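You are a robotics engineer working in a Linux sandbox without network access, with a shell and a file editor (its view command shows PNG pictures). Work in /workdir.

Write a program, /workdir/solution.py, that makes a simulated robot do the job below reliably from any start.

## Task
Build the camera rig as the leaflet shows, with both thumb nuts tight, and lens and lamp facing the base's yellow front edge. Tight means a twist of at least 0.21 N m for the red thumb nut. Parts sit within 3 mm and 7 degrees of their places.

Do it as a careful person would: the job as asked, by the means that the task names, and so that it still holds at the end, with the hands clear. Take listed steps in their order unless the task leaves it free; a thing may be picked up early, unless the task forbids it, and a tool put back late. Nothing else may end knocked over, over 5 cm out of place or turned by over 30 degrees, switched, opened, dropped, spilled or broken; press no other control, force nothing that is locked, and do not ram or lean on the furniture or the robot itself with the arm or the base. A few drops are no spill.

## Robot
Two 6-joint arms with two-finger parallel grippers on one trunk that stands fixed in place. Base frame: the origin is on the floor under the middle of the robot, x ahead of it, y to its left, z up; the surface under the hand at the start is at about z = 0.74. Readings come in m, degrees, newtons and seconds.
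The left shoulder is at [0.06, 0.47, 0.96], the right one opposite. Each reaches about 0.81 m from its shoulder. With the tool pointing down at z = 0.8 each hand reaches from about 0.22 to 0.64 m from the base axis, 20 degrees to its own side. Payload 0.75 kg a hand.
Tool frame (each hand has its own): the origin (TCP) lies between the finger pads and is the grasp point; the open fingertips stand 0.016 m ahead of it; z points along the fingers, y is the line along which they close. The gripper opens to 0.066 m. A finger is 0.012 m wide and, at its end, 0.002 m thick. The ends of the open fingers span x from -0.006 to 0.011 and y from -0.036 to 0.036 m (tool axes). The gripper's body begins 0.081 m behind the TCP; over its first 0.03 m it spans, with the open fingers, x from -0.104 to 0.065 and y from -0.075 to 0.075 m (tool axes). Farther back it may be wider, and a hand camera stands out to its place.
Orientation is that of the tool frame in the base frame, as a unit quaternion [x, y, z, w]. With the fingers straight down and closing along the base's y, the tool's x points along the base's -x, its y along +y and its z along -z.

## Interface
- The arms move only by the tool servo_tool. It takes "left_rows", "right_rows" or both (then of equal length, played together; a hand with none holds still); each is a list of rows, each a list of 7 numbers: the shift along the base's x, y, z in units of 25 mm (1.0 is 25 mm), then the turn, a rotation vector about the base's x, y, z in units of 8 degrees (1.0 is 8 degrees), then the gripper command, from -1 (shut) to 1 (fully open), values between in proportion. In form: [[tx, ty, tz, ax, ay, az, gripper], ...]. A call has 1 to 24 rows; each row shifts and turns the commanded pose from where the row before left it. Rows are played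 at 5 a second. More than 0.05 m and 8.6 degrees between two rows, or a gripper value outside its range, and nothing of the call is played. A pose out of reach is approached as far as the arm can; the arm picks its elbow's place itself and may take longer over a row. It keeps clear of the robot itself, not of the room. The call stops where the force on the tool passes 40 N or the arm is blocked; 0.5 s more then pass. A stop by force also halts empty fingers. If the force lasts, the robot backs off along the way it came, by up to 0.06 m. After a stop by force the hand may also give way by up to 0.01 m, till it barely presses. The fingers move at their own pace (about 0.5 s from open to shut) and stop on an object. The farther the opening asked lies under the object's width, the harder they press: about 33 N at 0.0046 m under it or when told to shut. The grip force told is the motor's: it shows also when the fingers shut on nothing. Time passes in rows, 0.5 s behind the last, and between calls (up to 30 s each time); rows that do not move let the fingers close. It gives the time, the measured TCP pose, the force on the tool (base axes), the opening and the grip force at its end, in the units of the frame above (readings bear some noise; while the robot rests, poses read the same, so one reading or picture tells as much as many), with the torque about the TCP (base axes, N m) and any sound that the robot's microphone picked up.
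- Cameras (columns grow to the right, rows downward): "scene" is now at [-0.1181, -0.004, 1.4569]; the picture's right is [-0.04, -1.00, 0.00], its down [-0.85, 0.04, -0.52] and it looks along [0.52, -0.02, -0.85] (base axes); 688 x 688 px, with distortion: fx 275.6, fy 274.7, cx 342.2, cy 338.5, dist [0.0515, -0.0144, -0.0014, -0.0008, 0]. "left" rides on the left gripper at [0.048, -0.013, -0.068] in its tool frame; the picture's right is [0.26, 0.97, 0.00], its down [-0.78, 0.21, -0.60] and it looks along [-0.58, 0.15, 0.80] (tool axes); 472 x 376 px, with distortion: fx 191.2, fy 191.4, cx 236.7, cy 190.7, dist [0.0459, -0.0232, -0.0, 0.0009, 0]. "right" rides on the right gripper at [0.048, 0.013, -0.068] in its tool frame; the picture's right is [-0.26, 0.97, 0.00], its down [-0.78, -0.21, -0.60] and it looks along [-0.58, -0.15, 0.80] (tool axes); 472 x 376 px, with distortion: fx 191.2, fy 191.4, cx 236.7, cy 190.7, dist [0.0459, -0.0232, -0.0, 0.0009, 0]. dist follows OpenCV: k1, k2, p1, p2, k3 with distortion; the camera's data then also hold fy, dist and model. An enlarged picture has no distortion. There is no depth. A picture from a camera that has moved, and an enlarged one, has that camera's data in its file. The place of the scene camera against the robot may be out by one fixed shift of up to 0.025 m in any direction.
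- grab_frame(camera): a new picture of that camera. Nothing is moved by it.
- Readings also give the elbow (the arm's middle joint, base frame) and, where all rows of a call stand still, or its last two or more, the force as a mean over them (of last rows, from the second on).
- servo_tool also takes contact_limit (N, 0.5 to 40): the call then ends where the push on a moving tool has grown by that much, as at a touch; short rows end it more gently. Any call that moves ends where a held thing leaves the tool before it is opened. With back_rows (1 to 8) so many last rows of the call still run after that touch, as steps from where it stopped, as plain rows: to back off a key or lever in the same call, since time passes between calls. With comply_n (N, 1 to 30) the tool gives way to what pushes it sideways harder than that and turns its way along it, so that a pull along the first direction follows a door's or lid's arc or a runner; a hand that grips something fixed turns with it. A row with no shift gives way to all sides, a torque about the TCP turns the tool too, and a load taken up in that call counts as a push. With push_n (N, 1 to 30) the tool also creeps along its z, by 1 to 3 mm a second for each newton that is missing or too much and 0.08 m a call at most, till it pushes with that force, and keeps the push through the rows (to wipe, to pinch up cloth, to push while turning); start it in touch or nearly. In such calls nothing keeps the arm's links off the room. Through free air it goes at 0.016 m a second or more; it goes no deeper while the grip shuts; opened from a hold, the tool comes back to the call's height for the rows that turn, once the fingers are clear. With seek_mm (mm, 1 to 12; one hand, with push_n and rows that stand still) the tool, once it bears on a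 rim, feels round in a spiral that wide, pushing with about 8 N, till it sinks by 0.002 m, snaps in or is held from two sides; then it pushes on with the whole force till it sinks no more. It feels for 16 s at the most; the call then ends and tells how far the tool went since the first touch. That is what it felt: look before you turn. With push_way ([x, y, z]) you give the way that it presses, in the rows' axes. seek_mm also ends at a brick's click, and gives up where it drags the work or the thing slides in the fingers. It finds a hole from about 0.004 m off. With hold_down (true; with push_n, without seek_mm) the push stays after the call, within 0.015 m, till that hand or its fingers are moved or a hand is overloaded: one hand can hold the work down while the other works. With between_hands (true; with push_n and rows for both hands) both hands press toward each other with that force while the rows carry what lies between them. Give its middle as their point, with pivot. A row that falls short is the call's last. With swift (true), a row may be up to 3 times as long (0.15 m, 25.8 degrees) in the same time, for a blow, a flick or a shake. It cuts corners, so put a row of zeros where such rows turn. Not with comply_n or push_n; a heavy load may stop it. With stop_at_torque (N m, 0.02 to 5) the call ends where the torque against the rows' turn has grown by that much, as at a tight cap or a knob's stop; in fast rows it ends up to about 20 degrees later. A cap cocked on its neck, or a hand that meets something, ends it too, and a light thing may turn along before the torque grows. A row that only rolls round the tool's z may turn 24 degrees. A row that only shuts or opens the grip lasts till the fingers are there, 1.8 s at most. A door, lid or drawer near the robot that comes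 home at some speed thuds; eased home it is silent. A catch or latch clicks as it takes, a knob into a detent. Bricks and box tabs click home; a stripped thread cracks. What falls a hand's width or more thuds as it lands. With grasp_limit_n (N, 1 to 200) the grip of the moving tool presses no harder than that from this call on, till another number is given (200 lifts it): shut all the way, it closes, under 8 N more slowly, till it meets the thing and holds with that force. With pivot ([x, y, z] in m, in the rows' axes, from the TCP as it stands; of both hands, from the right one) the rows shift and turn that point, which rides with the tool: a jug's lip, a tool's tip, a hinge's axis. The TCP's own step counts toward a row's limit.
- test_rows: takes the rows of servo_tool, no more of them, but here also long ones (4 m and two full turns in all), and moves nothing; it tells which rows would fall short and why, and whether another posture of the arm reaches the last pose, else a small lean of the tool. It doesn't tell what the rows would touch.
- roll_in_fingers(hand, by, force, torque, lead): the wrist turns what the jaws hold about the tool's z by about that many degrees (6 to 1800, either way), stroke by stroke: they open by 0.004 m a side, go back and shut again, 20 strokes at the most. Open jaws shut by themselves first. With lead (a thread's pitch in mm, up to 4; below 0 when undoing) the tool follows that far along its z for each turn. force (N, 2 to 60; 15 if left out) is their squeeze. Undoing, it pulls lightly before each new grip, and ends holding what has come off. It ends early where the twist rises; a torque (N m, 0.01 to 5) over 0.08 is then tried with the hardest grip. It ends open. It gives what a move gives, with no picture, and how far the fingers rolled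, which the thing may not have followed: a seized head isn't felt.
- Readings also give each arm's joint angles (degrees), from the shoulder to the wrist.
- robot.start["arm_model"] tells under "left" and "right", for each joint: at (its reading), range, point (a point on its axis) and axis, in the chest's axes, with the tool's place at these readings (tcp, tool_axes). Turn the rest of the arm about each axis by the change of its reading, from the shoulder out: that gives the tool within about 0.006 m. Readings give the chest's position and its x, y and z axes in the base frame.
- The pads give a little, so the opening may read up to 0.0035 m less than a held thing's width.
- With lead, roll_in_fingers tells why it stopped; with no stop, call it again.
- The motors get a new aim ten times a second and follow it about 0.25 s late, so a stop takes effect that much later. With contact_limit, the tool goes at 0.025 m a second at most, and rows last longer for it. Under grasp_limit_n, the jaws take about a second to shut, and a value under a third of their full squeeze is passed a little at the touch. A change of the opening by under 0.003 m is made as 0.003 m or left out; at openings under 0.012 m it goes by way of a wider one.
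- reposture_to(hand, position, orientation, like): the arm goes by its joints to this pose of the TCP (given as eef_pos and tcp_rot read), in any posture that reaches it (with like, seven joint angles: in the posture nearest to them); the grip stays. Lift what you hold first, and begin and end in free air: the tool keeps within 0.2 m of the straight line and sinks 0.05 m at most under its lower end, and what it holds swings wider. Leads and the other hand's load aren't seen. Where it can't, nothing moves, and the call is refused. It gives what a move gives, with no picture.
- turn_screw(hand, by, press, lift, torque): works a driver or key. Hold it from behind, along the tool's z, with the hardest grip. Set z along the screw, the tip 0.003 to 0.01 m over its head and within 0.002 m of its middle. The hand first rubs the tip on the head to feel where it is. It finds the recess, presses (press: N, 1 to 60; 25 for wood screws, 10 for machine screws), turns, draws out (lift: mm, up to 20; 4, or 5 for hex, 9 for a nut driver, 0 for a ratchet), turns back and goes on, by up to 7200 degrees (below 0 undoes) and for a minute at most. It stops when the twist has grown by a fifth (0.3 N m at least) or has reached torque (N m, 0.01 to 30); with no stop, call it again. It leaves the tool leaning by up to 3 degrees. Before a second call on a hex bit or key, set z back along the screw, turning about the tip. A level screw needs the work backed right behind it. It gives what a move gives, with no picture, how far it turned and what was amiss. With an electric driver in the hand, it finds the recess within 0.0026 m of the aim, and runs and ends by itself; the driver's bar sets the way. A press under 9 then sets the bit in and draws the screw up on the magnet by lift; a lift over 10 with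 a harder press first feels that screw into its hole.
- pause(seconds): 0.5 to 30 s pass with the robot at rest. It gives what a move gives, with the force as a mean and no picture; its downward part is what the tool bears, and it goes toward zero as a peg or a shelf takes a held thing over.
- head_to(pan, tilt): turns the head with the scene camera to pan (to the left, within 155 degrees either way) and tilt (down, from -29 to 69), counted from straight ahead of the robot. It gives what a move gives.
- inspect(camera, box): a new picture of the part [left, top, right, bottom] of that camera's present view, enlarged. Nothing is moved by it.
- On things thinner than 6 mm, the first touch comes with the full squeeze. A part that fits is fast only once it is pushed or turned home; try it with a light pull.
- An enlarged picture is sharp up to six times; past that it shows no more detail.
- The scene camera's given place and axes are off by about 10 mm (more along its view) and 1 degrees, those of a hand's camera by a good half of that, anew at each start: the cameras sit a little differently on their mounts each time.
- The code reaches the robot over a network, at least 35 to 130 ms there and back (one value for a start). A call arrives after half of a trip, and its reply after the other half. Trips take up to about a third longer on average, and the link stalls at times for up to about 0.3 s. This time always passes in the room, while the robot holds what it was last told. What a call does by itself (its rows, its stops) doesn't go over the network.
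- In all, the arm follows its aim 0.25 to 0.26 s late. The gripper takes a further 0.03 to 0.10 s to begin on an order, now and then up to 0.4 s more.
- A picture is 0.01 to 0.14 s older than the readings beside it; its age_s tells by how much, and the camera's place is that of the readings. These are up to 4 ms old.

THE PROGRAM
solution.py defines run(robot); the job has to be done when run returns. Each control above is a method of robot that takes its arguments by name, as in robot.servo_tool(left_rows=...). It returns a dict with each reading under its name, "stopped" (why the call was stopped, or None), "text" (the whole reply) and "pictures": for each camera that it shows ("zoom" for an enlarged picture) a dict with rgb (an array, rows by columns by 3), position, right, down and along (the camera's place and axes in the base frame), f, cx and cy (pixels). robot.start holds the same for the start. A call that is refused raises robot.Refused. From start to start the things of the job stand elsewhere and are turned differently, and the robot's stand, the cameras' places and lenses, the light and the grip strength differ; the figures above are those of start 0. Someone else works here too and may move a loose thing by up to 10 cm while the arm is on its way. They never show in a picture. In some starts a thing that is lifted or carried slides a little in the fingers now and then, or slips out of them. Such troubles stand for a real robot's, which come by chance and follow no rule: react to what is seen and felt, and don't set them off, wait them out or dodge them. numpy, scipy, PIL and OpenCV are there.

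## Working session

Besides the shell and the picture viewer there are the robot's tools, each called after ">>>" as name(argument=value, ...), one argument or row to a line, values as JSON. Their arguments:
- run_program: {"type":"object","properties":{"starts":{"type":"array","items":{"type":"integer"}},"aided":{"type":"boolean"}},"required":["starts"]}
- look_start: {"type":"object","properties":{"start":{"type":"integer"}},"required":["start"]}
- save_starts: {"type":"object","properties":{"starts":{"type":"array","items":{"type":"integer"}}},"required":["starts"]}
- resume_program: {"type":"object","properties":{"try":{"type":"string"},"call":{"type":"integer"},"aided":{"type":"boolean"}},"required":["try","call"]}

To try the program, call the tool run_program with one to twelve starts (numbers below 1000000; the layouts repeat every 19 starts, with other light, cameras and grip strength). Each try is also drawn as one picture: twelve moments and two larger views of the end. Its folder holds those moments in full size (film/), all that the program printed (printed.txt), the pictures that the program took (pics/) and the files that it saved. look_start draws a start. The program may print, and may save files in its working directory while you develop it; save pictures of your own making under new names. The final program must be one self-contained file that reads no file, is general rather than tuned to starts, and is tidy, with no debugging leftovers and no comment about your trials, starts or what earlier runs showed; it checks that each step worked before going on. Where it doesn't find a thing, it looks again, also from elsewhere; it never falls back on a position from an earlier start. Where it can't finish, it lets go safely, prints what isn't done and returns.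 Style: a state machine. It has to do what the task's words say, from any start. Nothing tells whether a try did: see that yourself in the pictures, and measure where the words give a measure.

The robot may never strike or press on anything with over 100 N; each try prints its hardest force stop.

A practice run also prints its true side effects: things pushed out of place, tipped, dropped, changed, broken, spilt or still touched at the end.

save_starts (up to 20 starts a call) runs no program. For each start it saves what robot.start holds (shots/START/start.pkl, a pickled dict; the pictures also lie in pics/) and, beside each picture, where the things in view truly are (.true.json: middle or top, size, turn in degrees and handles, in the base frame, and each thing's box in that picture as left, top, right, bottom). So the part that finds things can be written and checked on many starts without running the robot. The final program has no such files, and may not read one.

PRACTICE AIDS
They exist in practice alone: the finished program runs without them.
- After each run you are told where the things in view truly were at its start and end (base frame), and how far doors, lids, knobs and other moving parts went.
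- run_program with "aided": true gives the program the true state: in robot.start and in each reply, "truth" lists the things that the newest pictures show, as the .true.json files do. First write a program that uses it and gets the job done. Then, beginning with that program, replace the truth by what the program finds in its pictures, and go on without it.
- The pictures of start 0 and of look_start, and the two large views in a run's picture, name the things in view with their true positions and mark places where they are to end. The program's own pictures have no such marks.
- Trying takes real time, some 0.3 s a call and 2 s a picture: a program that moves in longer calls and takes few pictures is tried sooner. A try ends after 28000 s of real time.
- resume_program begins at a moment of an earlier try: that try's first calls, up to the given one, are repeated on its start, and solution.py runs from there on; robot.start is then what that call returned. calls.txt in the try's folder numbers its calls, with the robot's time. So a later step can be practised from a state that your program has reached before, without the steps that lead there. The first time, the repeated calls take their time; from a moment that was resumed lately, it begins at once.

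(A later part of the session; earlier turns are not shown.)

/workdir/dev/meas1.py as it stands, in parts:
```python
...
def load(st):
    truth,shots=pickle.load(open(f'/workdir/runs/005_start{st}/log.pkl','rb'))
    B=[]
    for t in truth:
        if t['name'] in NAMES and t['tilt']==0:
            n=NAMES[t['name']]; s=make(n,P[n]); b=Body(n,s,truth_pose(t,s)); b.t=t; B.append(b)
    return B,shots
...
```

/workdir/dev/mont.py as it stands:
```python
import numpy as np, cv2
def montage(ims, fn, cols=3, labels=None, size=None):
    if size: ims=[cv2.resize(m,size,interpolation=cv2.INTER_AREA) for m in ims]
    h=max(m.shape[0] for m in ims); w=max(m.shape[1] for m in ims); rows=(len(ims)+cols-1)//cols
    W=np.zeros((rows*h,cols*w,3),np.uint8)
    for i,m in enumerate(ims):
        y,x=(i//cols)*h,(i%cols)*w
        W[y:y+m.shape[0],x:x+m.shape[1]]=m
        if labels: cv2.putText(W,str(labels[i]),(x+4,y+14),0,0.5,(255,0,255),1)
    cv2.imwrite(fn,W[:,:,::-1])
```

```bash
cd /workdir && cat src/40_arms.py src/50_sight.py dev/lib.py dev/h_collect.py
```

```text
# ---------------------------------------------------------------- arms

UPPER_ARM, FOREARM, WRIST = np.array([0.06, 0, 0.3]), 0.3, 0.2
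JOINT_LOW = np.array([-170, -95, 27, -165, 12, -170]) * DEG
JOINT_HIGH = np.array([170, 67, 165, 165, 122, 170]) * DEG
WIDEST = 0.066
PAD = np.array([2.5, 0, 11]) * MM


def finger_shapes(side):
    """A finger's pointed end and its root; side is 1 or -1 along the tool's y."""
    def level(z, back, front, inner, outer):
        outline = np.array([[front, outer], [back, outer], [back, inner], [front, inner]]) * [1, side]
        return z, outline[::side]
    end = Piece([level(-33.4, -18.1, 18.2, 4.3, 22.9), level(15.5, -1.6, 8.7, 0, 0.6)], BLACK)
    root = Piece([level(-66, -19, 26, 7, 25), level(-58, -22, 29, 6.5, 25), level(-48, -21, 27, 5, 25),
                  level(-33, -18.5, 19, 3.8, 23.5)], BLACK)
    return Shape(end), Shape(root, block((32, 19, 16), (2, 16 * side, -82), BLACK))


FINGERS = {side: finger_shapes(side) for side in (-1, 1)}
PALM = Shape(block((48, 150, 30), (2, 0, -111), BLACK), block((64, 56, 110), (-4, 0, -222), BLACK),
             block((54, 48, 52), (-78, 0, -143), BLACK), block((30, 30, 25), (-42, 0, -135), BLACK),
             block((24, 30, 12), (36, 0, -90), BLACK))
HAND_CAMERA = Shape(block((18, 18, 20), (0, 0, -18), BLACK))
LINK = Shape(block((56, 60, 330), (0, 0, -15), BLACK))


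def forward(q):
    """The tool's pose, from the shoulder, at these joint angles (one set, or a stack of them)."""
    q = np.moveaxis(np.asarray(q), -1, 0)
    upper = rot_z(q[0]) @ rot_y(q[1])
    fore = upper @ rot_y(q[2])
    R = fore @ rot_z(q[3]) @ rot_y(q[4]) @ rot_z(q[5])
    return pose(upper @ UPPER_ARM + FOREARM * fore[..., 2] + WRIST * R[..., 2], R)


def backward(T):
    """The joint angles for a pose from the shoulder; out of reach, the arm is stretched toward it."""
    R = T[..., :3, :3]
    x, y, z = np.moveaxis(T[..., :3, 3] - WRIST * R[..., 2], -1, 0)
    upper, crook, out = norm(UPPER_ARM), np.arctan2(UPPER_ARM[0], UPPER_ARM[2]), np.hypot(x, y)
    bend = np.arccos(np.clip((out ** 2 + z ** 2 - upper ** 2 - FOREARM ** 2) / (2 * upper * FOREARM), -1, 1))
    pan = np.arctan2(y, x)
    lean = np.arctan2(out, z) - np.arctan2(FOREARM * np.sin(bend), upper + FOREARM * np.cos(bend)) - crook
    M = np.swapaxes(rot_z(pan) @ rot_y(lean + bend + crook), -1, -2) @ R
    return np.stack([pan, lean, bend + crook, np.arctan2(M[..., 1, 2], M[..., 0, 2]),
                     np.arccos(np.clip(M[..., 2, 2], -1, 1)), np.arctan2(M[..., 2, 1], -M[..., 2, 0])], axis=-1)


def jacobian(q):
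    """How the tool shifts and turns with each joint."""
    T, moved = forward(q), forward(q + 1e-5 * np.eye(6))
    return np.c_[moved[:, :3, 3] - T[:3, 3], rot_log(moved[:, :3, :3] @ T[:3, :3].T)].T / 1e-5


def leeway(q):
    """How far the joint that is nearest to the end of its useful range is from it."""
    return np.minimum(q - JOINT_LOW, JOINT_HIGH - q).min(axis=-1)


def camera_pose(picture):
    u, _, v = np.linalg.svd(np.c_[picture["right"], picture["down"], picture["along"]])
    return pose(picture["position"], u @ v)


class Lost(Exception):
    """A check has failed; the job goes back to looking."""


class Arm:
    """One arm: it allows for the play of its joints and learns by sight where its hand truly is.

    q is what the motors read and aim is what they are told. error holds the joints' offsets, the
    shoulder's shift against the table, and a small rest that holds only near the present posture.
    """

    LOCAL_DOUBT = np.r_[[1.0 * MM] * 3, [0.3 * DEG] * 3]

    def __init__(self, robot, side):
        self.robot, self.side = robot, side
        self.shoulder = np.array(robot.start["arm_model"][side]["point"][1]) + robot.start["chest position"]
        self.hand = Body("hand", PALM)
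        self.fingers = [Body("finger", FINGERS[s][0], parent=self.hand) for s in (-1, 1)]
        self.camera = Body(side, HAND_CAMERA, parent=self.hand)
        self.links = [Body("link", LINK), Body("link", LINK)]
        roots = [Body("root", FINGERS[s][1], parent=finger) for s, finger in zip((-1, 1), self.fingers)]
        self.bodies = [self.hand, self.camera] + self.fingers + roots + self.links
        self.error = np.zeros(15)
        self.doubt = np.diag(np.r_[np.array([1.2, 0.6, 0.6, 2, 1.5, 2.5]) * DEG, 0.02, 0.02, 0.003, self.LOCAL_DOUBT] ** 2)
        self.lag = np.c_[np.zeros(6), [0.3, 0.5, 0.45, 0.1, 0.08, 0.2], [0, 1.8, 1.5, 0, 1.5, 0]] * DEG
        self.lag_doubt = np.tile(np.diag([0.1, 0.12, 1.5]) ** 2 * DEG ** 2, (6, 1, 1))
        self.q, self.opening, self.held = None, WIDEST, None
        self.read(robot.start)
        self.aim, self.aim_known = self.q.copy(), False
        self.mount = inv(shifted(forward(self.q), self.shoulder)) @ camera_pose(robot.start["pictures"][side])
        self.camera.local = self.mount

    # What is known of the arm

    def read(self, reply):
        self.angles = list(reply[self.side + "_joint angles"])
        q = np.delete(self.angles, 2) * DEG
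        q *= [-1, 1, 1, -1, 1, -1] if self.side == "left" else 1
        if self.q is not None:
            keep = np.r_[np.ones(9), np.full(6, np.exp(-norm(q - self.q) / 0.8))]
            self.error *= keep
            self.doubt = self.doubt * np.outer(keep, keep) + np.diag((1 - keep ** 2) * np.r_[np.zeros(9), self.LOCAL_DOUBT] ** 2)
        self.q, self.width = q, reply[self.side + "_width"]
        for side, finger in zip((-1, 1), self.fingers):
            finger.local = pose((0, side * self.width / 2, 0))
        R = Rotation.from_quat(reply[self.side + "_tcp_rot"]).as_matrix()
        self.read_pose(pose(reply[self.side + "_eef_pos"], R), 0.03 * DEG)

    def read_pose(self, T, doubt):
        """Sharpens the joint angles, which may be out by doubt, with a reading of the tool's pose."""
        scale = np.r_[[0.1 * MM] * 3, [0.04 * DEG] * 3]
        J = jacobian(self.q) / scale[:, None]
        miss = difference(shifted(T, -self.shoulder), forward(self.q)) / scale
        self.q = self.q + np.linalg.solve(J.T @ J + np.eye(6) / doubt ** 2, J.T @ miss)
        self.place_bodies()

    def place_bodies(self):
        self.hand.local = self.pose_at(self.q)
        q, shoulder = self.q + self.error[:6], self.shoulder + self.error[6:9]
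        upper = rot_z(q[0]) @ rot_y(q[1])
        self.links[0].local = pose(shoulder, upper)
        self.links[1].local = pose(shoulder + upper @ UPPER_ARM, upper @ rot_y(q[2]))

    def pose_at(self, q):
        """Where the hand truly is when the motors read q."""
        T = forward(q + self.error[:6])
        return pose(T[..., :3, 3] + self.shoulder + self.error[6:9] + self.error[9:12], rot_exp(self.error[12:]) @ T[..., :3, :3])

    def joints_for(self, T):
        p = T[..., :3, 3] - self.shoulder - self.error[6:9] - self.error[9:12]
        return backward(pose(p, rot_exp(-self.error[12:]) @ T[..., :3, :3])) - self.error[:6]

    def prior(self):
        self.doubt[9:, 9:] += np.diag((0.3 * self.LOCAL_DOUBT) ** 2)
        J = self._effect()
        return Prior(self.hand, covariance=J @ self.doubt @ J.T)

    def learn(self, covariance):
        """Takes in the pose that a fit has given the hand."""
        J, seen = self._effect(), self.hand.local
        before = J @ self.doubt @ J.T
        gain = self.doubt @ J.T @ np.linalg.inv(before)
        self.doubt = self.doubt - gain @ (before - covariance) @ gain.T
        for _ in range(3):
            self.error = self.error + gain @ difference(seen, self.pose_at(self.q))
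        self.place_bodies()

    def _effect(self):
        return np.c_[jacobian(self.q + self.error[:6]), np.eye(6, 3), np.eye(6)]

    # Moving

    def drive(self, path, touching=False, **options):
        """Plays joint angles, one set for each row. A joint that has next to no way to go keeps its aim."""
        steps = np.diff(np.vstack([self.q, path]), axis=0)
        moving = np.abs(path - self.q).max(axis=0) > 0.04 * DEG
        causes = np.array([self._lag_causes(q, step) for q, step in zip(path, steps)])
        aims = np.where(moving, path + dot(causes, self.lag), self.aim)
        if len(path) > 1:
            aims = np.vstack([np.where(moving, aims[0] - steps[0], self.aim), aims])
        self.play(np.vstack([aims, aims[-1]]), **options)
        self.lag_doubt[:, 0, 0] += (0.04 * DEG) ** 2 + (0.002 * norm(steps.sum(axis=0))) ** 2
        if not touching:
            spread = dot(self.lag_doubt, causes[-1][:, None])
            gain = spread * (moving / (dot(spread, causes[-1]) + (0.08 * DEG) ** 2))[:, None]
            self.lag += gain * (self.aim - self.q - dot(causes[-1], self.lag))[:, None]
            self.lag[:, 1] = np.clip(self.lag[:, 1], 0.03 * DEG, 1.5 * DEG)
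            self.lag_doubt -= gain[:, :, None] * spread[:, None]

    @staticmethod
    def _lag_causes(q, step):
        """A joint rests behind its aim by a drift, by its play against the way it went, and by the hand's weight."""
        J = jacobian(q)
        lever = J[2] + np.cross(J[3:].T, forward(q)[:3, :3] @ [-0.02, 0, -0.11])[:, 2]
        return np.c_[np.ones(6), np.sign(step), lever]

    def play(self, aims, **options):
        poses = forward(np.vstack([self.aim, aims]))
        rows = []
        for before, after in zip(poses, poses[1:]):
            step = difference(after, before)
            count = int(max(norm(step[:3]) / 0.048, norm(step[3:]) / (8.4 * DEG))) + 1
            rows += [np.r_[step[:3] / 0.025 / count, step[3:] / (8 * DEG) / count, self.opening / 0.033 - 1].tolist()] * count
        for first in range(0, len(rows), 24):
            reply = self.robot.servo_tool(**{self.side + "_rows": rows[first:first + 24]}, **options)
            self.read(reply)
            if reply["stopped"]:
                self.forget_aim()
                raise Lost(f"the {self.side} arm was stopped: {reply['stopped']}")
        self.aim = aims[-1].copy()

    def forget_aim(self):
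        """After a call that has moved the aim by itself."""
        self.aim, self.aim_known = self.q + dot(self._lag_causes(self.q, np.zeros(6)), self.lag), False
        self.lag_doubt[:, 0, 0] += (0.6 * DEG) ** 2

    def regain_aim(self):
        """Sets the aim outright, to the present posture; the hand must be in free air."""
        T = shifted(forward(self.q), self.shoulder)
        aim = self.q.copy()
        self.read(self.robot.reposture_to(hand=self.side, position=T[:3, 3].tolist(), like=self.angles,
                                          orientation=Rotation.from_matrix(T[:3, :3]).as_quat().tolist()))
        self.aim, self.aim_known = aim, True
        self.lag[:, 0] = 0

    def swing(self, way):
        """Goes through these joint angles at a brisk pace, easing in and out."""
        way = np.vstack([self.q, way])
        poses = forward(way)
        steps = np.array([difference(b, a) for a, b in zip(poses, poses[1:])])
        rows = np.max([norm(steps[:, :3]) / 0.03, norm(steps[:, 3:]) / (6 * DEG), np.abs(np.diff(way, axis=0)).max(axis=1) / (7 * DEG)], axis=0)
        clock = np.r_[0, np.cumsum(rows + 1e-6)]
        count = int(clock[-1]) + 3
        speed = np.minimum(np.minimum(np.arange(1, count + 1), np.arange(count, 0, -1) - 0.5), 2.5)
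        marks = clock[-1] * np.cumsum(speed) / speed.sum()
        self.drive(np.array([np.interp(marks, clock, joint) for joint in way.T]).T)

    def slide(self, goal, pace=0.012, **options):
        """Takes the hand along a straight line, by pace metres a row."""
        start = self.hand.pose
        step = difference(goal, start)
        count = int(max(norm(step[:3]), 0.15 * norm(step[3:])) / pace) + 1
        path = self.joints_for(np.array([nudged(start, step * (k + 1) / count) for k in range(count)]))
        if leeway(path).min() < -9 * DEG or np.abs(np.diff(np.vstack([self.q, path]), axis=0)).max() > 40 * DEG:
            raise Lost(f"the {self.side} arm cannot reach there")
        self.drive(path, **options)

    def miss(self, goal, point):
        """How far a point of the hand's frame has to shift, and the hand to turn, to be at the goal."""
        return np.r_[carry(goal, point) - carry(self.hand.pose, point), difference(goal, self.hand.pose)[3:]]

    def settle(self, goal, point, tolerance, tries=4):
        """Brings the hand to the goal. The last bit is left to the wrist, whose steps are the finest."""
        for _ in range(tries):
            miss = self.miss(goal, point) / tolerance
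            if np.abs(miss).max() < 1:
                return
            J = jacobian(self.q + self.error[:6])[:, 3:]
            J[:3] += np.cross(J[3:].T, self.hand.pose[:3, :3] @ point).T
            J /= tolerance[:, None]
            turn = np.linalg.lstsq(J, miss, rcond=None)[0]
            if np.abs(miss - J @ turn).max() < 0.8:
                self.drive((self.q + np.r_[0, 0, 0, turn])[None])
            else:
                self.slide(goal)

    def set_fingers(self, opening, **options):
        self.opening = min(opening, WIDEST)
        self.play(np.tile(self.aim, (3, 1)), **options)


# ---------------------------------------------------------------- looking

class Cameras:
    """Takes pictures and hands them on as views without distortion."""

    def __init__(self, robot, arms):
        self.robot, self.arms = robot, arms
        self.head = Body("scene")
        self.lenses = {name: {k: v for k, v in picture.items() if k != "rgb"} for name, picture in robot.start["pictures"].items()}
        self.maps = {}
        for name, picture in robot.start["pictures"].items():
            lens = np.array([[picture["f"], 0, picture["cx"]], [0, picture.get("fy", picture["f"]), picture["cy"]], [0, 0, 1]])
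            plain = np.array([[picture["f"], 0, picture["cx"]], [0, picture["f"], picture["cy"]], [0, 0, 1]])
            dist = np.array(picture.get("dist", np.zeros(5)), float)
            self.maps[name] = cv2.initUndistortRectifyMap(lens, dist, None, plain, picture["rgb"].shape[1::-1], cv2.CV_32FC2)[0]

    def aim_head(self):
        self.robot.head_to(pan=0, tilt=54)
        self.head.local = camera_pose(self.robot.grab_frame(camera="scene")["pictures"]["scene"])

    def whole(self, camera):
        picture = self.robot.grab_frame(camera=camera.name)["pictures"][camera.name]
        rgb = cv2.remap(picture["rgb"], self.maps[camera.name], None, cv2.INTER_CUBIC, borderMode=cv2.BORDER_REPLICATE)
        return self._view(camera, picture, rgb)

    def close_up(self, camera, points):
        """An enlarged view that holds these points as far as the camera does."""
        lens, bent = self.lenses[camera.name], self.maps[camera.name]
        size = np.array(bent.shape[1::-1])
        local = carry(inv(camera.pose), points)
        pixels = local[:, :2] / np.maximum(local[:, 2:], 0.01) * lens["f"] + [lens["cx"], lens["cy"]]
        x, y = np.clip(pixels, 0, size - 1).astype(int).T
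        low, high = bent[y, x].min(axis=0), bent[y, x].max(axis=0)
        half = size / 2 * np.clip(((high - low) / size).max(), 1 / 6, 1)
        middle = np.clip((low + high) / 2, half, size - half)
        box = np.r_[middle - half, middle + half].round().astype(int).tolist()
        picture = self.robot.inspect(camera=camera.name, box=box)["pictures"]["zoom"]
        return self._view(camera, picture, picture["rgb"])

    def _view(self, camera, picture, rgb):
        if camera.name in self.arms:
            arm = self.arms[camera.name]
            arm.read_pose(camera_pose(picture) @ inv(arm.mount), 0.06 * DEG)
        return View(camera, rgb, picture["f"], picture["cx"], picture["cy"])

    def calibrate(self, arm):
        """Finds where the hand's camera sits against the fingers, from their outlines at three openings."""
        backdrop = Body("backdrop", Shape(block((4000, 4000, 10), (0, 0, 250), GREY)), parent=arm.hand)
        shots, scenes = [], []
        for opening in (0.018, 0.042, WIDEST):
            arm.set_fingers(opening)
            fingers = [Body("finger", FINGERS[s][0], pose((0, s * arm.width / 2, 0)), arm.hand) for s in (-1, 1)]
            roots = [Body("root", FINGERS[s][1], parent=finger) for s, finger in zip((-1, 1), fingers)]
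            shots.append((self.whole(arm.camera), fingers, fingers + roots + [backdrop]))
        prior, found = Prior(arm.camera, 5, 0.4, arm.mount), []
        for start in itertools.product((-7 * MM, 0, 7 * MM), repeat=3):
            arm.camera.local = shifted(arm.mount, start)
            fit = Fit(shots, [prior], ((4, 5), (2, 4)), 40)
            found.append((fit.agreement(), arm.camera.local))
        arm.camera.local = max(found, key=lambda f: f[0])[1]
        return Fit(shots, [prior], ((2, 4), (1, 4), (1, 3))).agreement()
import glob,os
os.environ.setdefault('OPENBLAS_NUM_THREADS','1')
for _f in sorted(glob.glob('/workdir/src/*.py')): exec(compile(open(_f).read(),_f,'exec'))
import pickle,time,json,sys
from mont import montage
np.set_printoptions(precision=3,suppress=True,linewidth=170)
def cam_pose(p):
    R=np.c_[p['right'],p['down'],p['along']]; u,_,v=np.linalg.svd(R); return pose(p['position'],u@v)
def to_view(p,cam):
    rgb=p['rgb']
    if 'dist' in p:
        K=np.array([[p['f'],0,p['cx']],[0,p['fy'],p['cy']],[0,0,1]]); K2=K.copy(); K2[1,1]=p['f']
        rgb=cv2.undistort(rgb,K,np.array(p['dist']),None,K2)
    return View(cam,rgb,p['f'],p['cx'],p['cy'])
def overlay(o,up=1,gamma=0.7):
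    im=(255*(o.view.rgb/255.)**gamma).astype('uint8')
    if up>1: im=cv2.resize(im,None,fx=up,fy=up,interpolation=cv2.INTER_CUBIC)
    ag=o.agreement() if hasattr(o,'worth') else np.ones(len(o.pixels))
    for p,a in zip(o.pixels,ag):
        c=(0,255,0) if a>0.4 else (255,0,255)
        cv2.circle(im,tuple((((p+0.5)*up-0.5)*16).astype(int).tolist()),14,c,-1,cv2.LINE_AA,4)
    return im
KINDS={'camera rig base':BASE,'square post':POST,'blue cross bar':BAR,'camera cradle':CRADLE,'small camera':CAMERA,'small video lamp':LAMP,'amber lamp filter':FILTER,'stick microphone':MIC,'yellow windscreen':WINDSCREEN,'green battery pack':BATTERY,'red thumb nut':NUT,'first gear tray':FIRST_TRAY,'second gear tray':SECOND_TRAY}
def truth_pose(t):
    R=rot_z(t['yaw']*DEG)@rot_x(t['tilt']*DEG); return pose(np.array(t['centre'])-R@KINDS[t['name']].shape.centre,R)
U=np.r_[[1000]*3,[1/DEG]*3]


import pickle,sys,time
np.set_printoptions(precision=2,suppress=True,linewidth=170)
def run(robot):
    sys.stdout=open('out.txt','w',buffering=1)
    arms={s:Arm(robot,s) for s in SIDES}; cams=Cameras(robot,arms); log=dict(views=[],lag=[])
    od=Arm.drive
    def drive(self,path,**k):
        q0=self.q.copy(); od(self,path,**k); log['lag'].append((self.side,q0,path[-1],self.aim.copy(),self.q.copy(),self.lag.copy(),len(path)))
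    Arm.drive=drive
    def keep(tag,v,a=None): log['views'].append((tag,v.rgb,v.f,v.middle,v.camera.pose,None if a is None else (a.q.copy(),a.width,a.camera.local)))
    def tool(a,az,r,z,tilt=0,roll=0):
        sg=1 if a.side=='left' else -1
        return pose(a.shoulder*[1,1,0]+rot_z(az*sg*DEG)@[r,0,z],rot_z(az*sg*DEG)@rot_y((180-tilt)*DEG)@rot_z(roll*DEG))
    for a in arms.values(): a.regain_aim(); print('sync',(a.aim-a.q)/DEG); a.swing([a.joints_for(tool(a,40,0.28,1.08))])
    cams.aim_head(); keep('scene',cams.whole(cams.head))
    for y in (0.36,0,-0.36): keep('tile',cams.close_up(cams.head,np.array([[x,y+d,0.76] for x in(0.22,0.75) for d in(-0.24,0.24)])))
    log['truth']=robot.grab_frame(camera='scene').get('truth')
    rng=np.random.default_rng(0)
    for a in arms.values():
        a.swing([a.joints_for(tool(a,-30,0.32,1.0))])
        t=time.process_time(); ag=cams.calibrate(a); d=difference(a.camera.local,a.mount); print('calib',a.side,'%.2f'%ag,d[:3]/MM,d[3:]/DEG,time.process_time()-t)
        keep('over',cams.whole(a.camera),a)
        for p in ((-45,0.45,0.98,10,0),(-20,0.42,0.93,0,80),(-35,0.5,0.95,0,-90),(-50,0.62,0.93,35,0)):
            g=tool(a,*p); a.swing([a.joints_for(g)]); keep('over',cams.whole(a.camera),a)
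            print('swing',a.miss(g,np.zeros(3))*np.r_[[1000]*3,[1/DEG]*3])
        print(a.lag.T/DEG)
        a.swing([a.joints_for(tool(a,40,0.28,1.08))])
    pickle.dump(log,open('log.pkl','wb'))
```

View /workdir/start0/pics/000_scene.png

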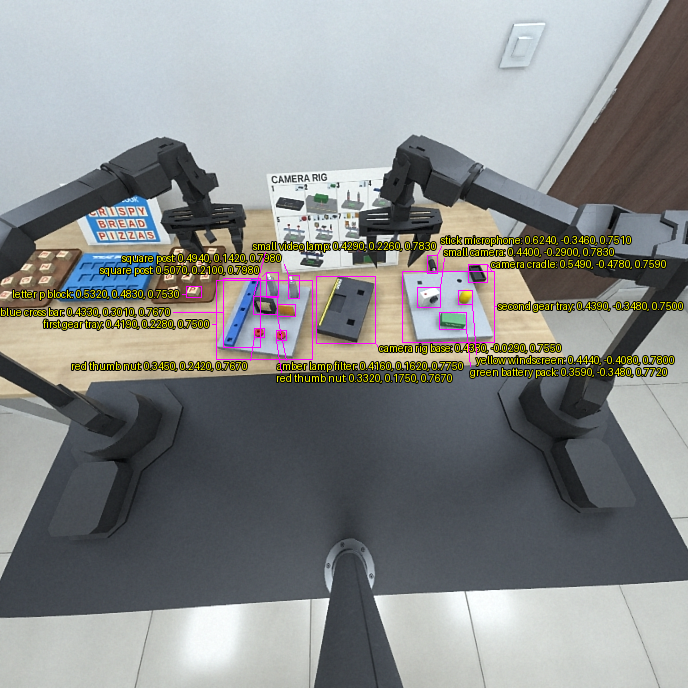

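```bash
cd /workdir && ls runs/ && ls runs/010_start20 runs/010_start20/pics && cat shots/0/pics/000_scene.true.json | head -c 3500; echo; cat dev/t_hand.py; cat dev/mont.py; ls pics
```

```text
002_start0
003_start0
003_start1
003_start2
003_start3
004_start1
004_start2
005_start11
005_start9
006_start2
007_start2
008_start0
008_start3
009_start11
009_start9
010_start20
010_start21
010_start22
010_start25
010_start26
010_start27
010_start29
010_start31
010_start33
010_start34
010_start35
010_start37
runs/010_start20:
calls.txt
film
film.png
log.pkl
out.txt
pics
printed.txt
solution.py

runs/010_start20/pics:
000_left.json
000_left.png
000_right.json
000_right.png
000_scene.json
000_scene.png
008_scene.json
008_scene.png
009_scene.json
009_scene.png
010_zoom.json
010_zoom.png
011_zoom.json
011_zoom.png
012_zoom.json
012_zoom.png
013_scene.json
013_scene.png
017_left.json
017_left.png
019_left.json
019_left.png
021_left.json
021_left.png
022_left.json
022_left.png
025_left.json
025_left.png
027_left.json
027_left.png
031_left.json
031_left.png
034_left.json
034_left.png
041_right.json
041_right.png
043_right.json
043_right.png
045_right.json
045_right.png
046_right.json
046_right.png
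049_right.json
049_right.png
051_right.json
051_right.png
056_right.json
056_right.png
059_right.json
059_right.png
{"time_s": 0.0, "things": [{"name": "camera rig base", "centre": [0.438, -0.029, 0.755], "size": [0.23, 0.13, 0.03], "yaw": 161.0, "tilt": 0, "foot_top_z": [0.74, 0.77], "box": [316, 276, 375, 343]}, {"name": "square post", "centre": [0.507, 0.21, 0.798], "size": [0.02, 0.02, 0.109], "yaw": -101.0, "tilt": 0, "foot_top_z": [0.744, 0.853], "box": [266, 272, 278, 297]}, {"name": "square post", "centre": [0.494, 0.142, 0.798], "size": [0.02, 0.02, 0.109], "yaw": -101.0, "tilt": 0, "foot_top_z": [0.744, 0.853], "box": [288, 275, 299, 298]}, {"name": "blue cross bar", "centre": [0.433, 0.301, 0.767], "size": [0.26, 0.028, 0.014], "yaw": -11.0, "tilt": 0, "foot_top_z": [0.76, 0.774], "box": [223, 278, 260, 347]}, {"name": "camera cradle", "centre": [0.549, -0.478, 0.759], "size": [0.066, 0.038, 0.038], "yaw": -178.0, "tilt": 0, "foot_top_z": [0.74, 0.778], "box": [468, 264, 487, 282]}, {"name": "small camera", "centre": [0.44, -0.29, 0.783], "size": [0.056, 0.037, 0.046], "yaw": -70.0, "tilt": 0, "foot_top_z": [0.76, 0.806], "box": [417, 287, 440, 307]}, {"name": "small video lamp", "centre": [0.429, 0.226, 0.783], "size": [0.058, 0.024, 0.07], "yaw": -101.0, "tilt": 0, "foot_top_z": [0.748, 0.818], "box": [253, 296, 277, 314]}, {"name": "amber lamp filter", "centre": [0.416, 0.162, 0.775], "size": [0.05, 0.004, 0.062], "yaw": -101.0, "tilt": 0, "foot_top_z": [0.744, 0.806], "box": [277, 304, 295, 316]}, {"name": "stick microphone", "centre": [0.624, -0.346, 0.751], "size": [0.022, 0.022, 0.079], "yaw": 91.0, "tilt": 90, "foot_top_z": [0.738, 0.764], "box": [427, 255, 437, 273]}, {"name": "yellow windscreen", "centre": [0.444, -0.408, 0.78], "size": [0.032, 0.032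, 0.041], "yaw": -90.0, "tilt": 0, "foot_top_z": [0.76, 0.801], "box": [458, 290, 472, 304]}, {"name": "green battery pack", "centre": [0.359, -0.348, 0.772], "size": [0.07, 0.038, 0.024], "yaw": -102.0, "tilt": 0, "foot_top_z": [0.76, 0.784], "box": [439, 312, 466, 329]}, {"name": "red thumb nut", "centre": [0.345, 0.242, 0.767], "size": [0.029, 0.029, 0.015], "yaw": -101.0, "tilt": 0, "foot_top_z": [0.76, 0.775], "box": [254, 328, 264, 337]}, {"name": "red thumb nut", "centre": [0.332, 0.175, 0.767], "size": [0.029, 0.029, 0.015], "yaw": -101.0, "tilt": 0, "foot_top_z": [0.76, 0.775], "box": [276, 330, 286, 340]}, {"name": "first gear tray", "centre": [0.419, 0.228, 0.75], "size": [0.23, 0.27, 0.02], "yaw": -101.0, "tilt": 0, "foot_top_z": [0.74, 0.76], "box": [216, 280, 312, 359]}, {"name": "second gear tray", "centre": [0.439, -0.348, 0.75], "size": [0.23, 0.27, 0.02], "yaw": -90.0, "tilt": 0, "foot_top_z": [0.74, 0.76], "box": [402, 271, 494, 342]}, {"name": "letter p block", "centre": [0.532, 0.483, 0.753], "size": [0.03, 0.03, 0.018], "yaw": -98.0, "tilt": 0, "foot_top_z": [0.744, 0.762], "box": [186, 286, 201, 297]}]}
from lib import *
class R: start=pickle.load(open('../shots/2/start.pkl','rb'))
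A={s:Arm(R,s) for s in SIDES}
for s,a in A.items(): print(a.q/DEG,difference(a.hand.pose,pose(R.start[s+'_eef_pos'],Rotation.from_quat(R.start[s+'_tcp_rot']).as_matrix()))*1000, (backward(forward(a.q))-a.q).max())
L,O=pickle.load(open('../runs/006_start2/log.pkl','rb')); ims=[]
a=A['right']
for o in O:
    a.q=a.joints_for(pose(*o['read'])); a.place_bodies()
    for k,f in zip((-1,1),a.fingers): f.local=pose((0,k*o['w']/2,0))
    v=to_view(o['zoom'],Body('c',None,cam_pose(o['zoom']))); B=a.bodies[:6]
    aim_camera(v,B,B,v.camera,0.15); Fit([(v,a.fingers)],[Prior(v.camera,10,3)],B)
    ims.append(overlay(Outline(v,a.bodies,a.bodies,3),gamma=.55))
c=Body('c',None,cam_pose(R.start['pictures']['scene'])); v=to_view(R.start['pictures']['scene'],c); a.read(R.start); B=a.bodies+A['left'].bodies
ims.append(overlay(Outline(v,B,B,3),gamma=.55)[:376,100:572])
montage(ims,'../pics/a.png')
import numpy as np, cv2
def montage(ims, fn, cols=3, labels=None, size=None):
    if size: ims=[cv2.resize(m,size,interpolation=cv2.INTER_AREA) for m in ims]
    h=max(m.shape[0] for m in ims); w=max(m.shape[1] for m in ims); rows=(len(ims)+cols-1)//cols
    W=np.zeros((rows*h,cols*w,3),np.uint8)
    for i,m in enumerate(ims):
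        y,x=(i//cols)*h,(i%cols)*w
        W[y:y+m.shape[0],x:x+m.shape[1]]=m
        if labels: cv2.putText(W,str(labels[i]),(x+4,y+14),0,0.5,(255,0,255),1)
    cv2.imwrite(fn,W[:,:,::-1])
a.png
all.png
b.png
leaf.png
```

View /workdir/pics/leaf.png

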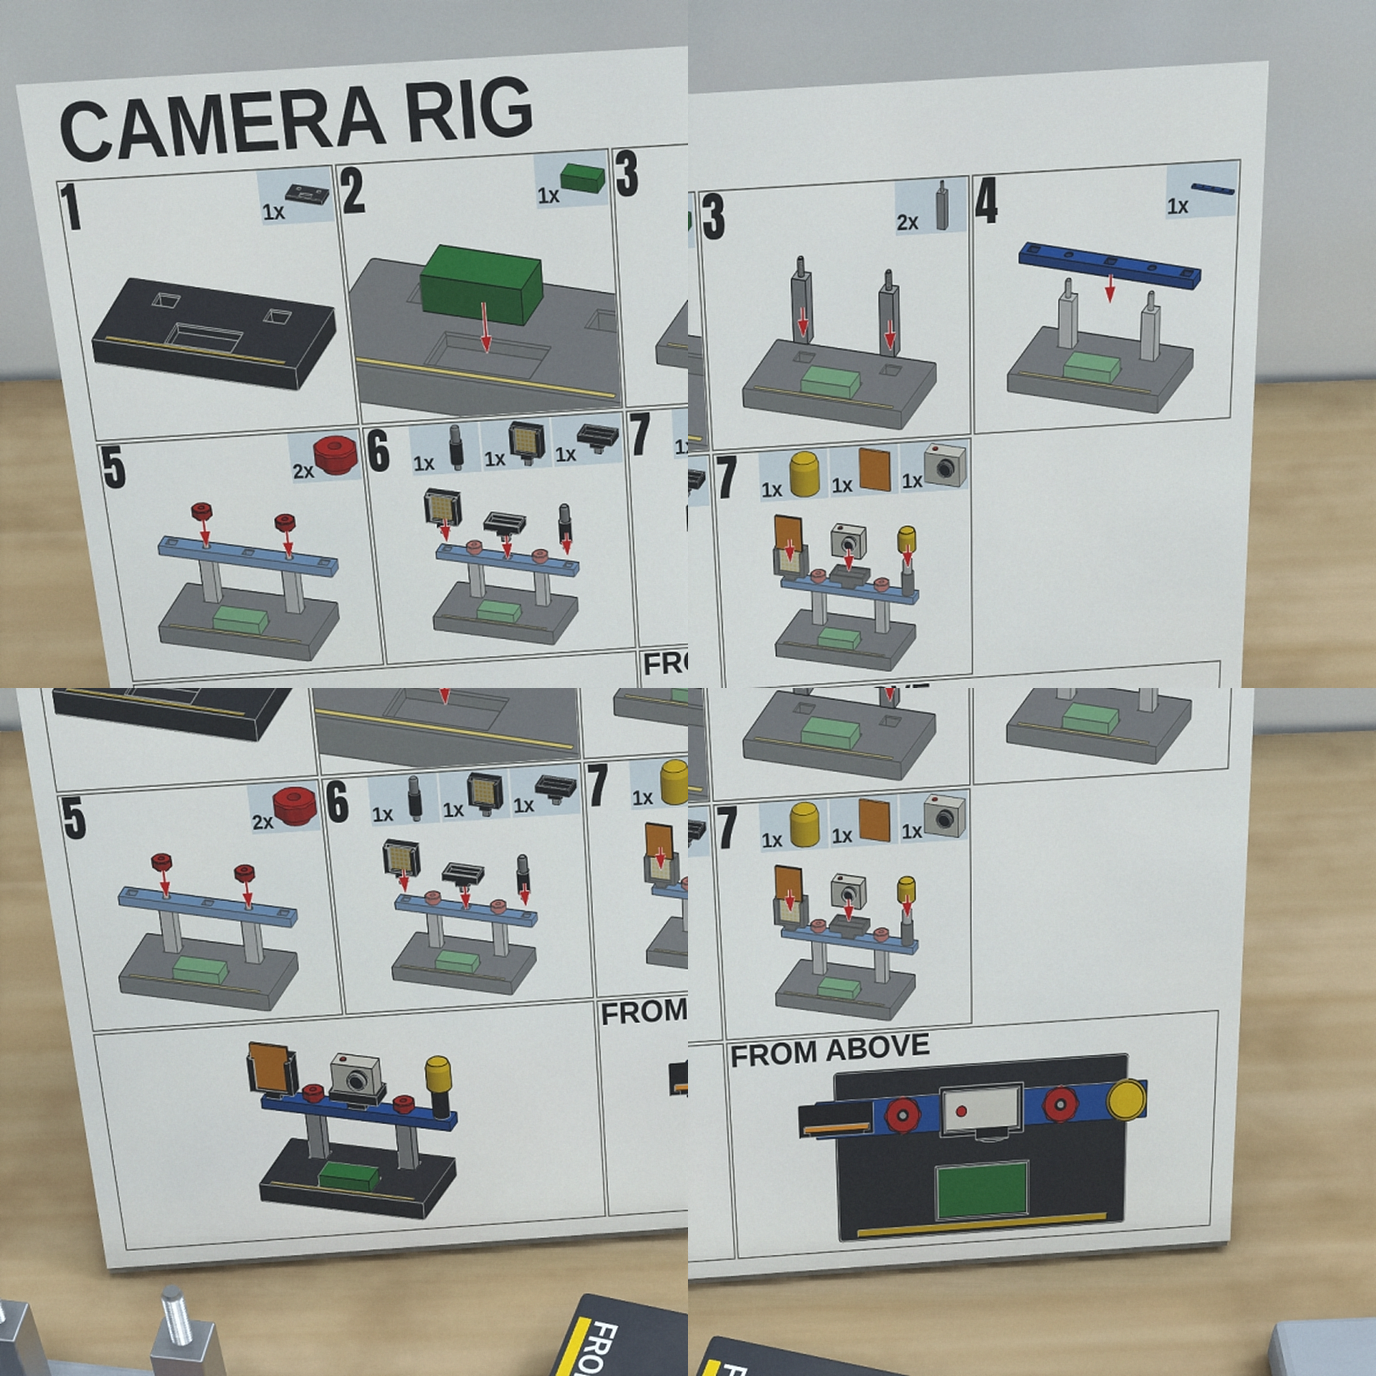

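```bash
cd /workdir/dev && cat > t_show.py <<'E'
from lib import *
s=sys.argv[1]
L=pickle.load(open(f'../runs/010_start{s}/log.pkl','rb'))
print([(v[0],v[1].shape,round(v[2])) for v in L['views']])
montage([v[1] for v in L['views'][1:4]],'../pics/a.png',3)
montage([v[1] for v in L['views'][4:]],'../pics/b.png',4)
for t in L['truth']: print(t['name'],t['centre'],t['yaw'],t['tilt'])
E
python3 t_show.py 26
```

```text
[('scene', (688, 688, 3), 287), ('tile', (688, 688, 3), 991), ('tile', (688, 688, 3), 1087), ('tile', (688, 688, 3), 996), ('over', (376, 472, 3), 191), ('over', (376, 472, 3), 191), ('over', (376, 472, 3), 191), ('over', (376, 472, 3), 191), ('over', (376, 472, 3), 191), ('over', (376, 472, 3), 191), ('over', (376, 472, 3), 191), ('over', (376, 472, 3), 191), ('over', (376, 472, 3), 191), ('over', (376, 472, 3), 191)]
camera rig base [0.522, -0.04, 0.755] -98.0 0
square post [0.557, 0.253, 0.798] -83.0 0
square post [0.565, 0.184, 0.798] -83.0 0
blue cross bar [0.459, 0.317, 0.767] 7.0 0
camera cradle [0.353, -0.211, 0.754] -5.0 61
small camera [0.453, -0.32, 0.783] -75.0 0
small video lamp [0.478, 0.243, 0.783] -83.0 0
amber lamp filter [0.485, 0.179, 0.775] -83.0 0
stick microphone [0.531, -0.456, 0.787] -95.0 0
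yellow windscreen [0.447, -0.438, 0.78] -95.0 0
green battery pack [0.367, -0.371, 0.772] -107.0 0
red thumb nut [0.393, 0.233, 0.767] -83.0 0
red thumb nut [0.401, 0.166, 0.767] -83.0 0
```

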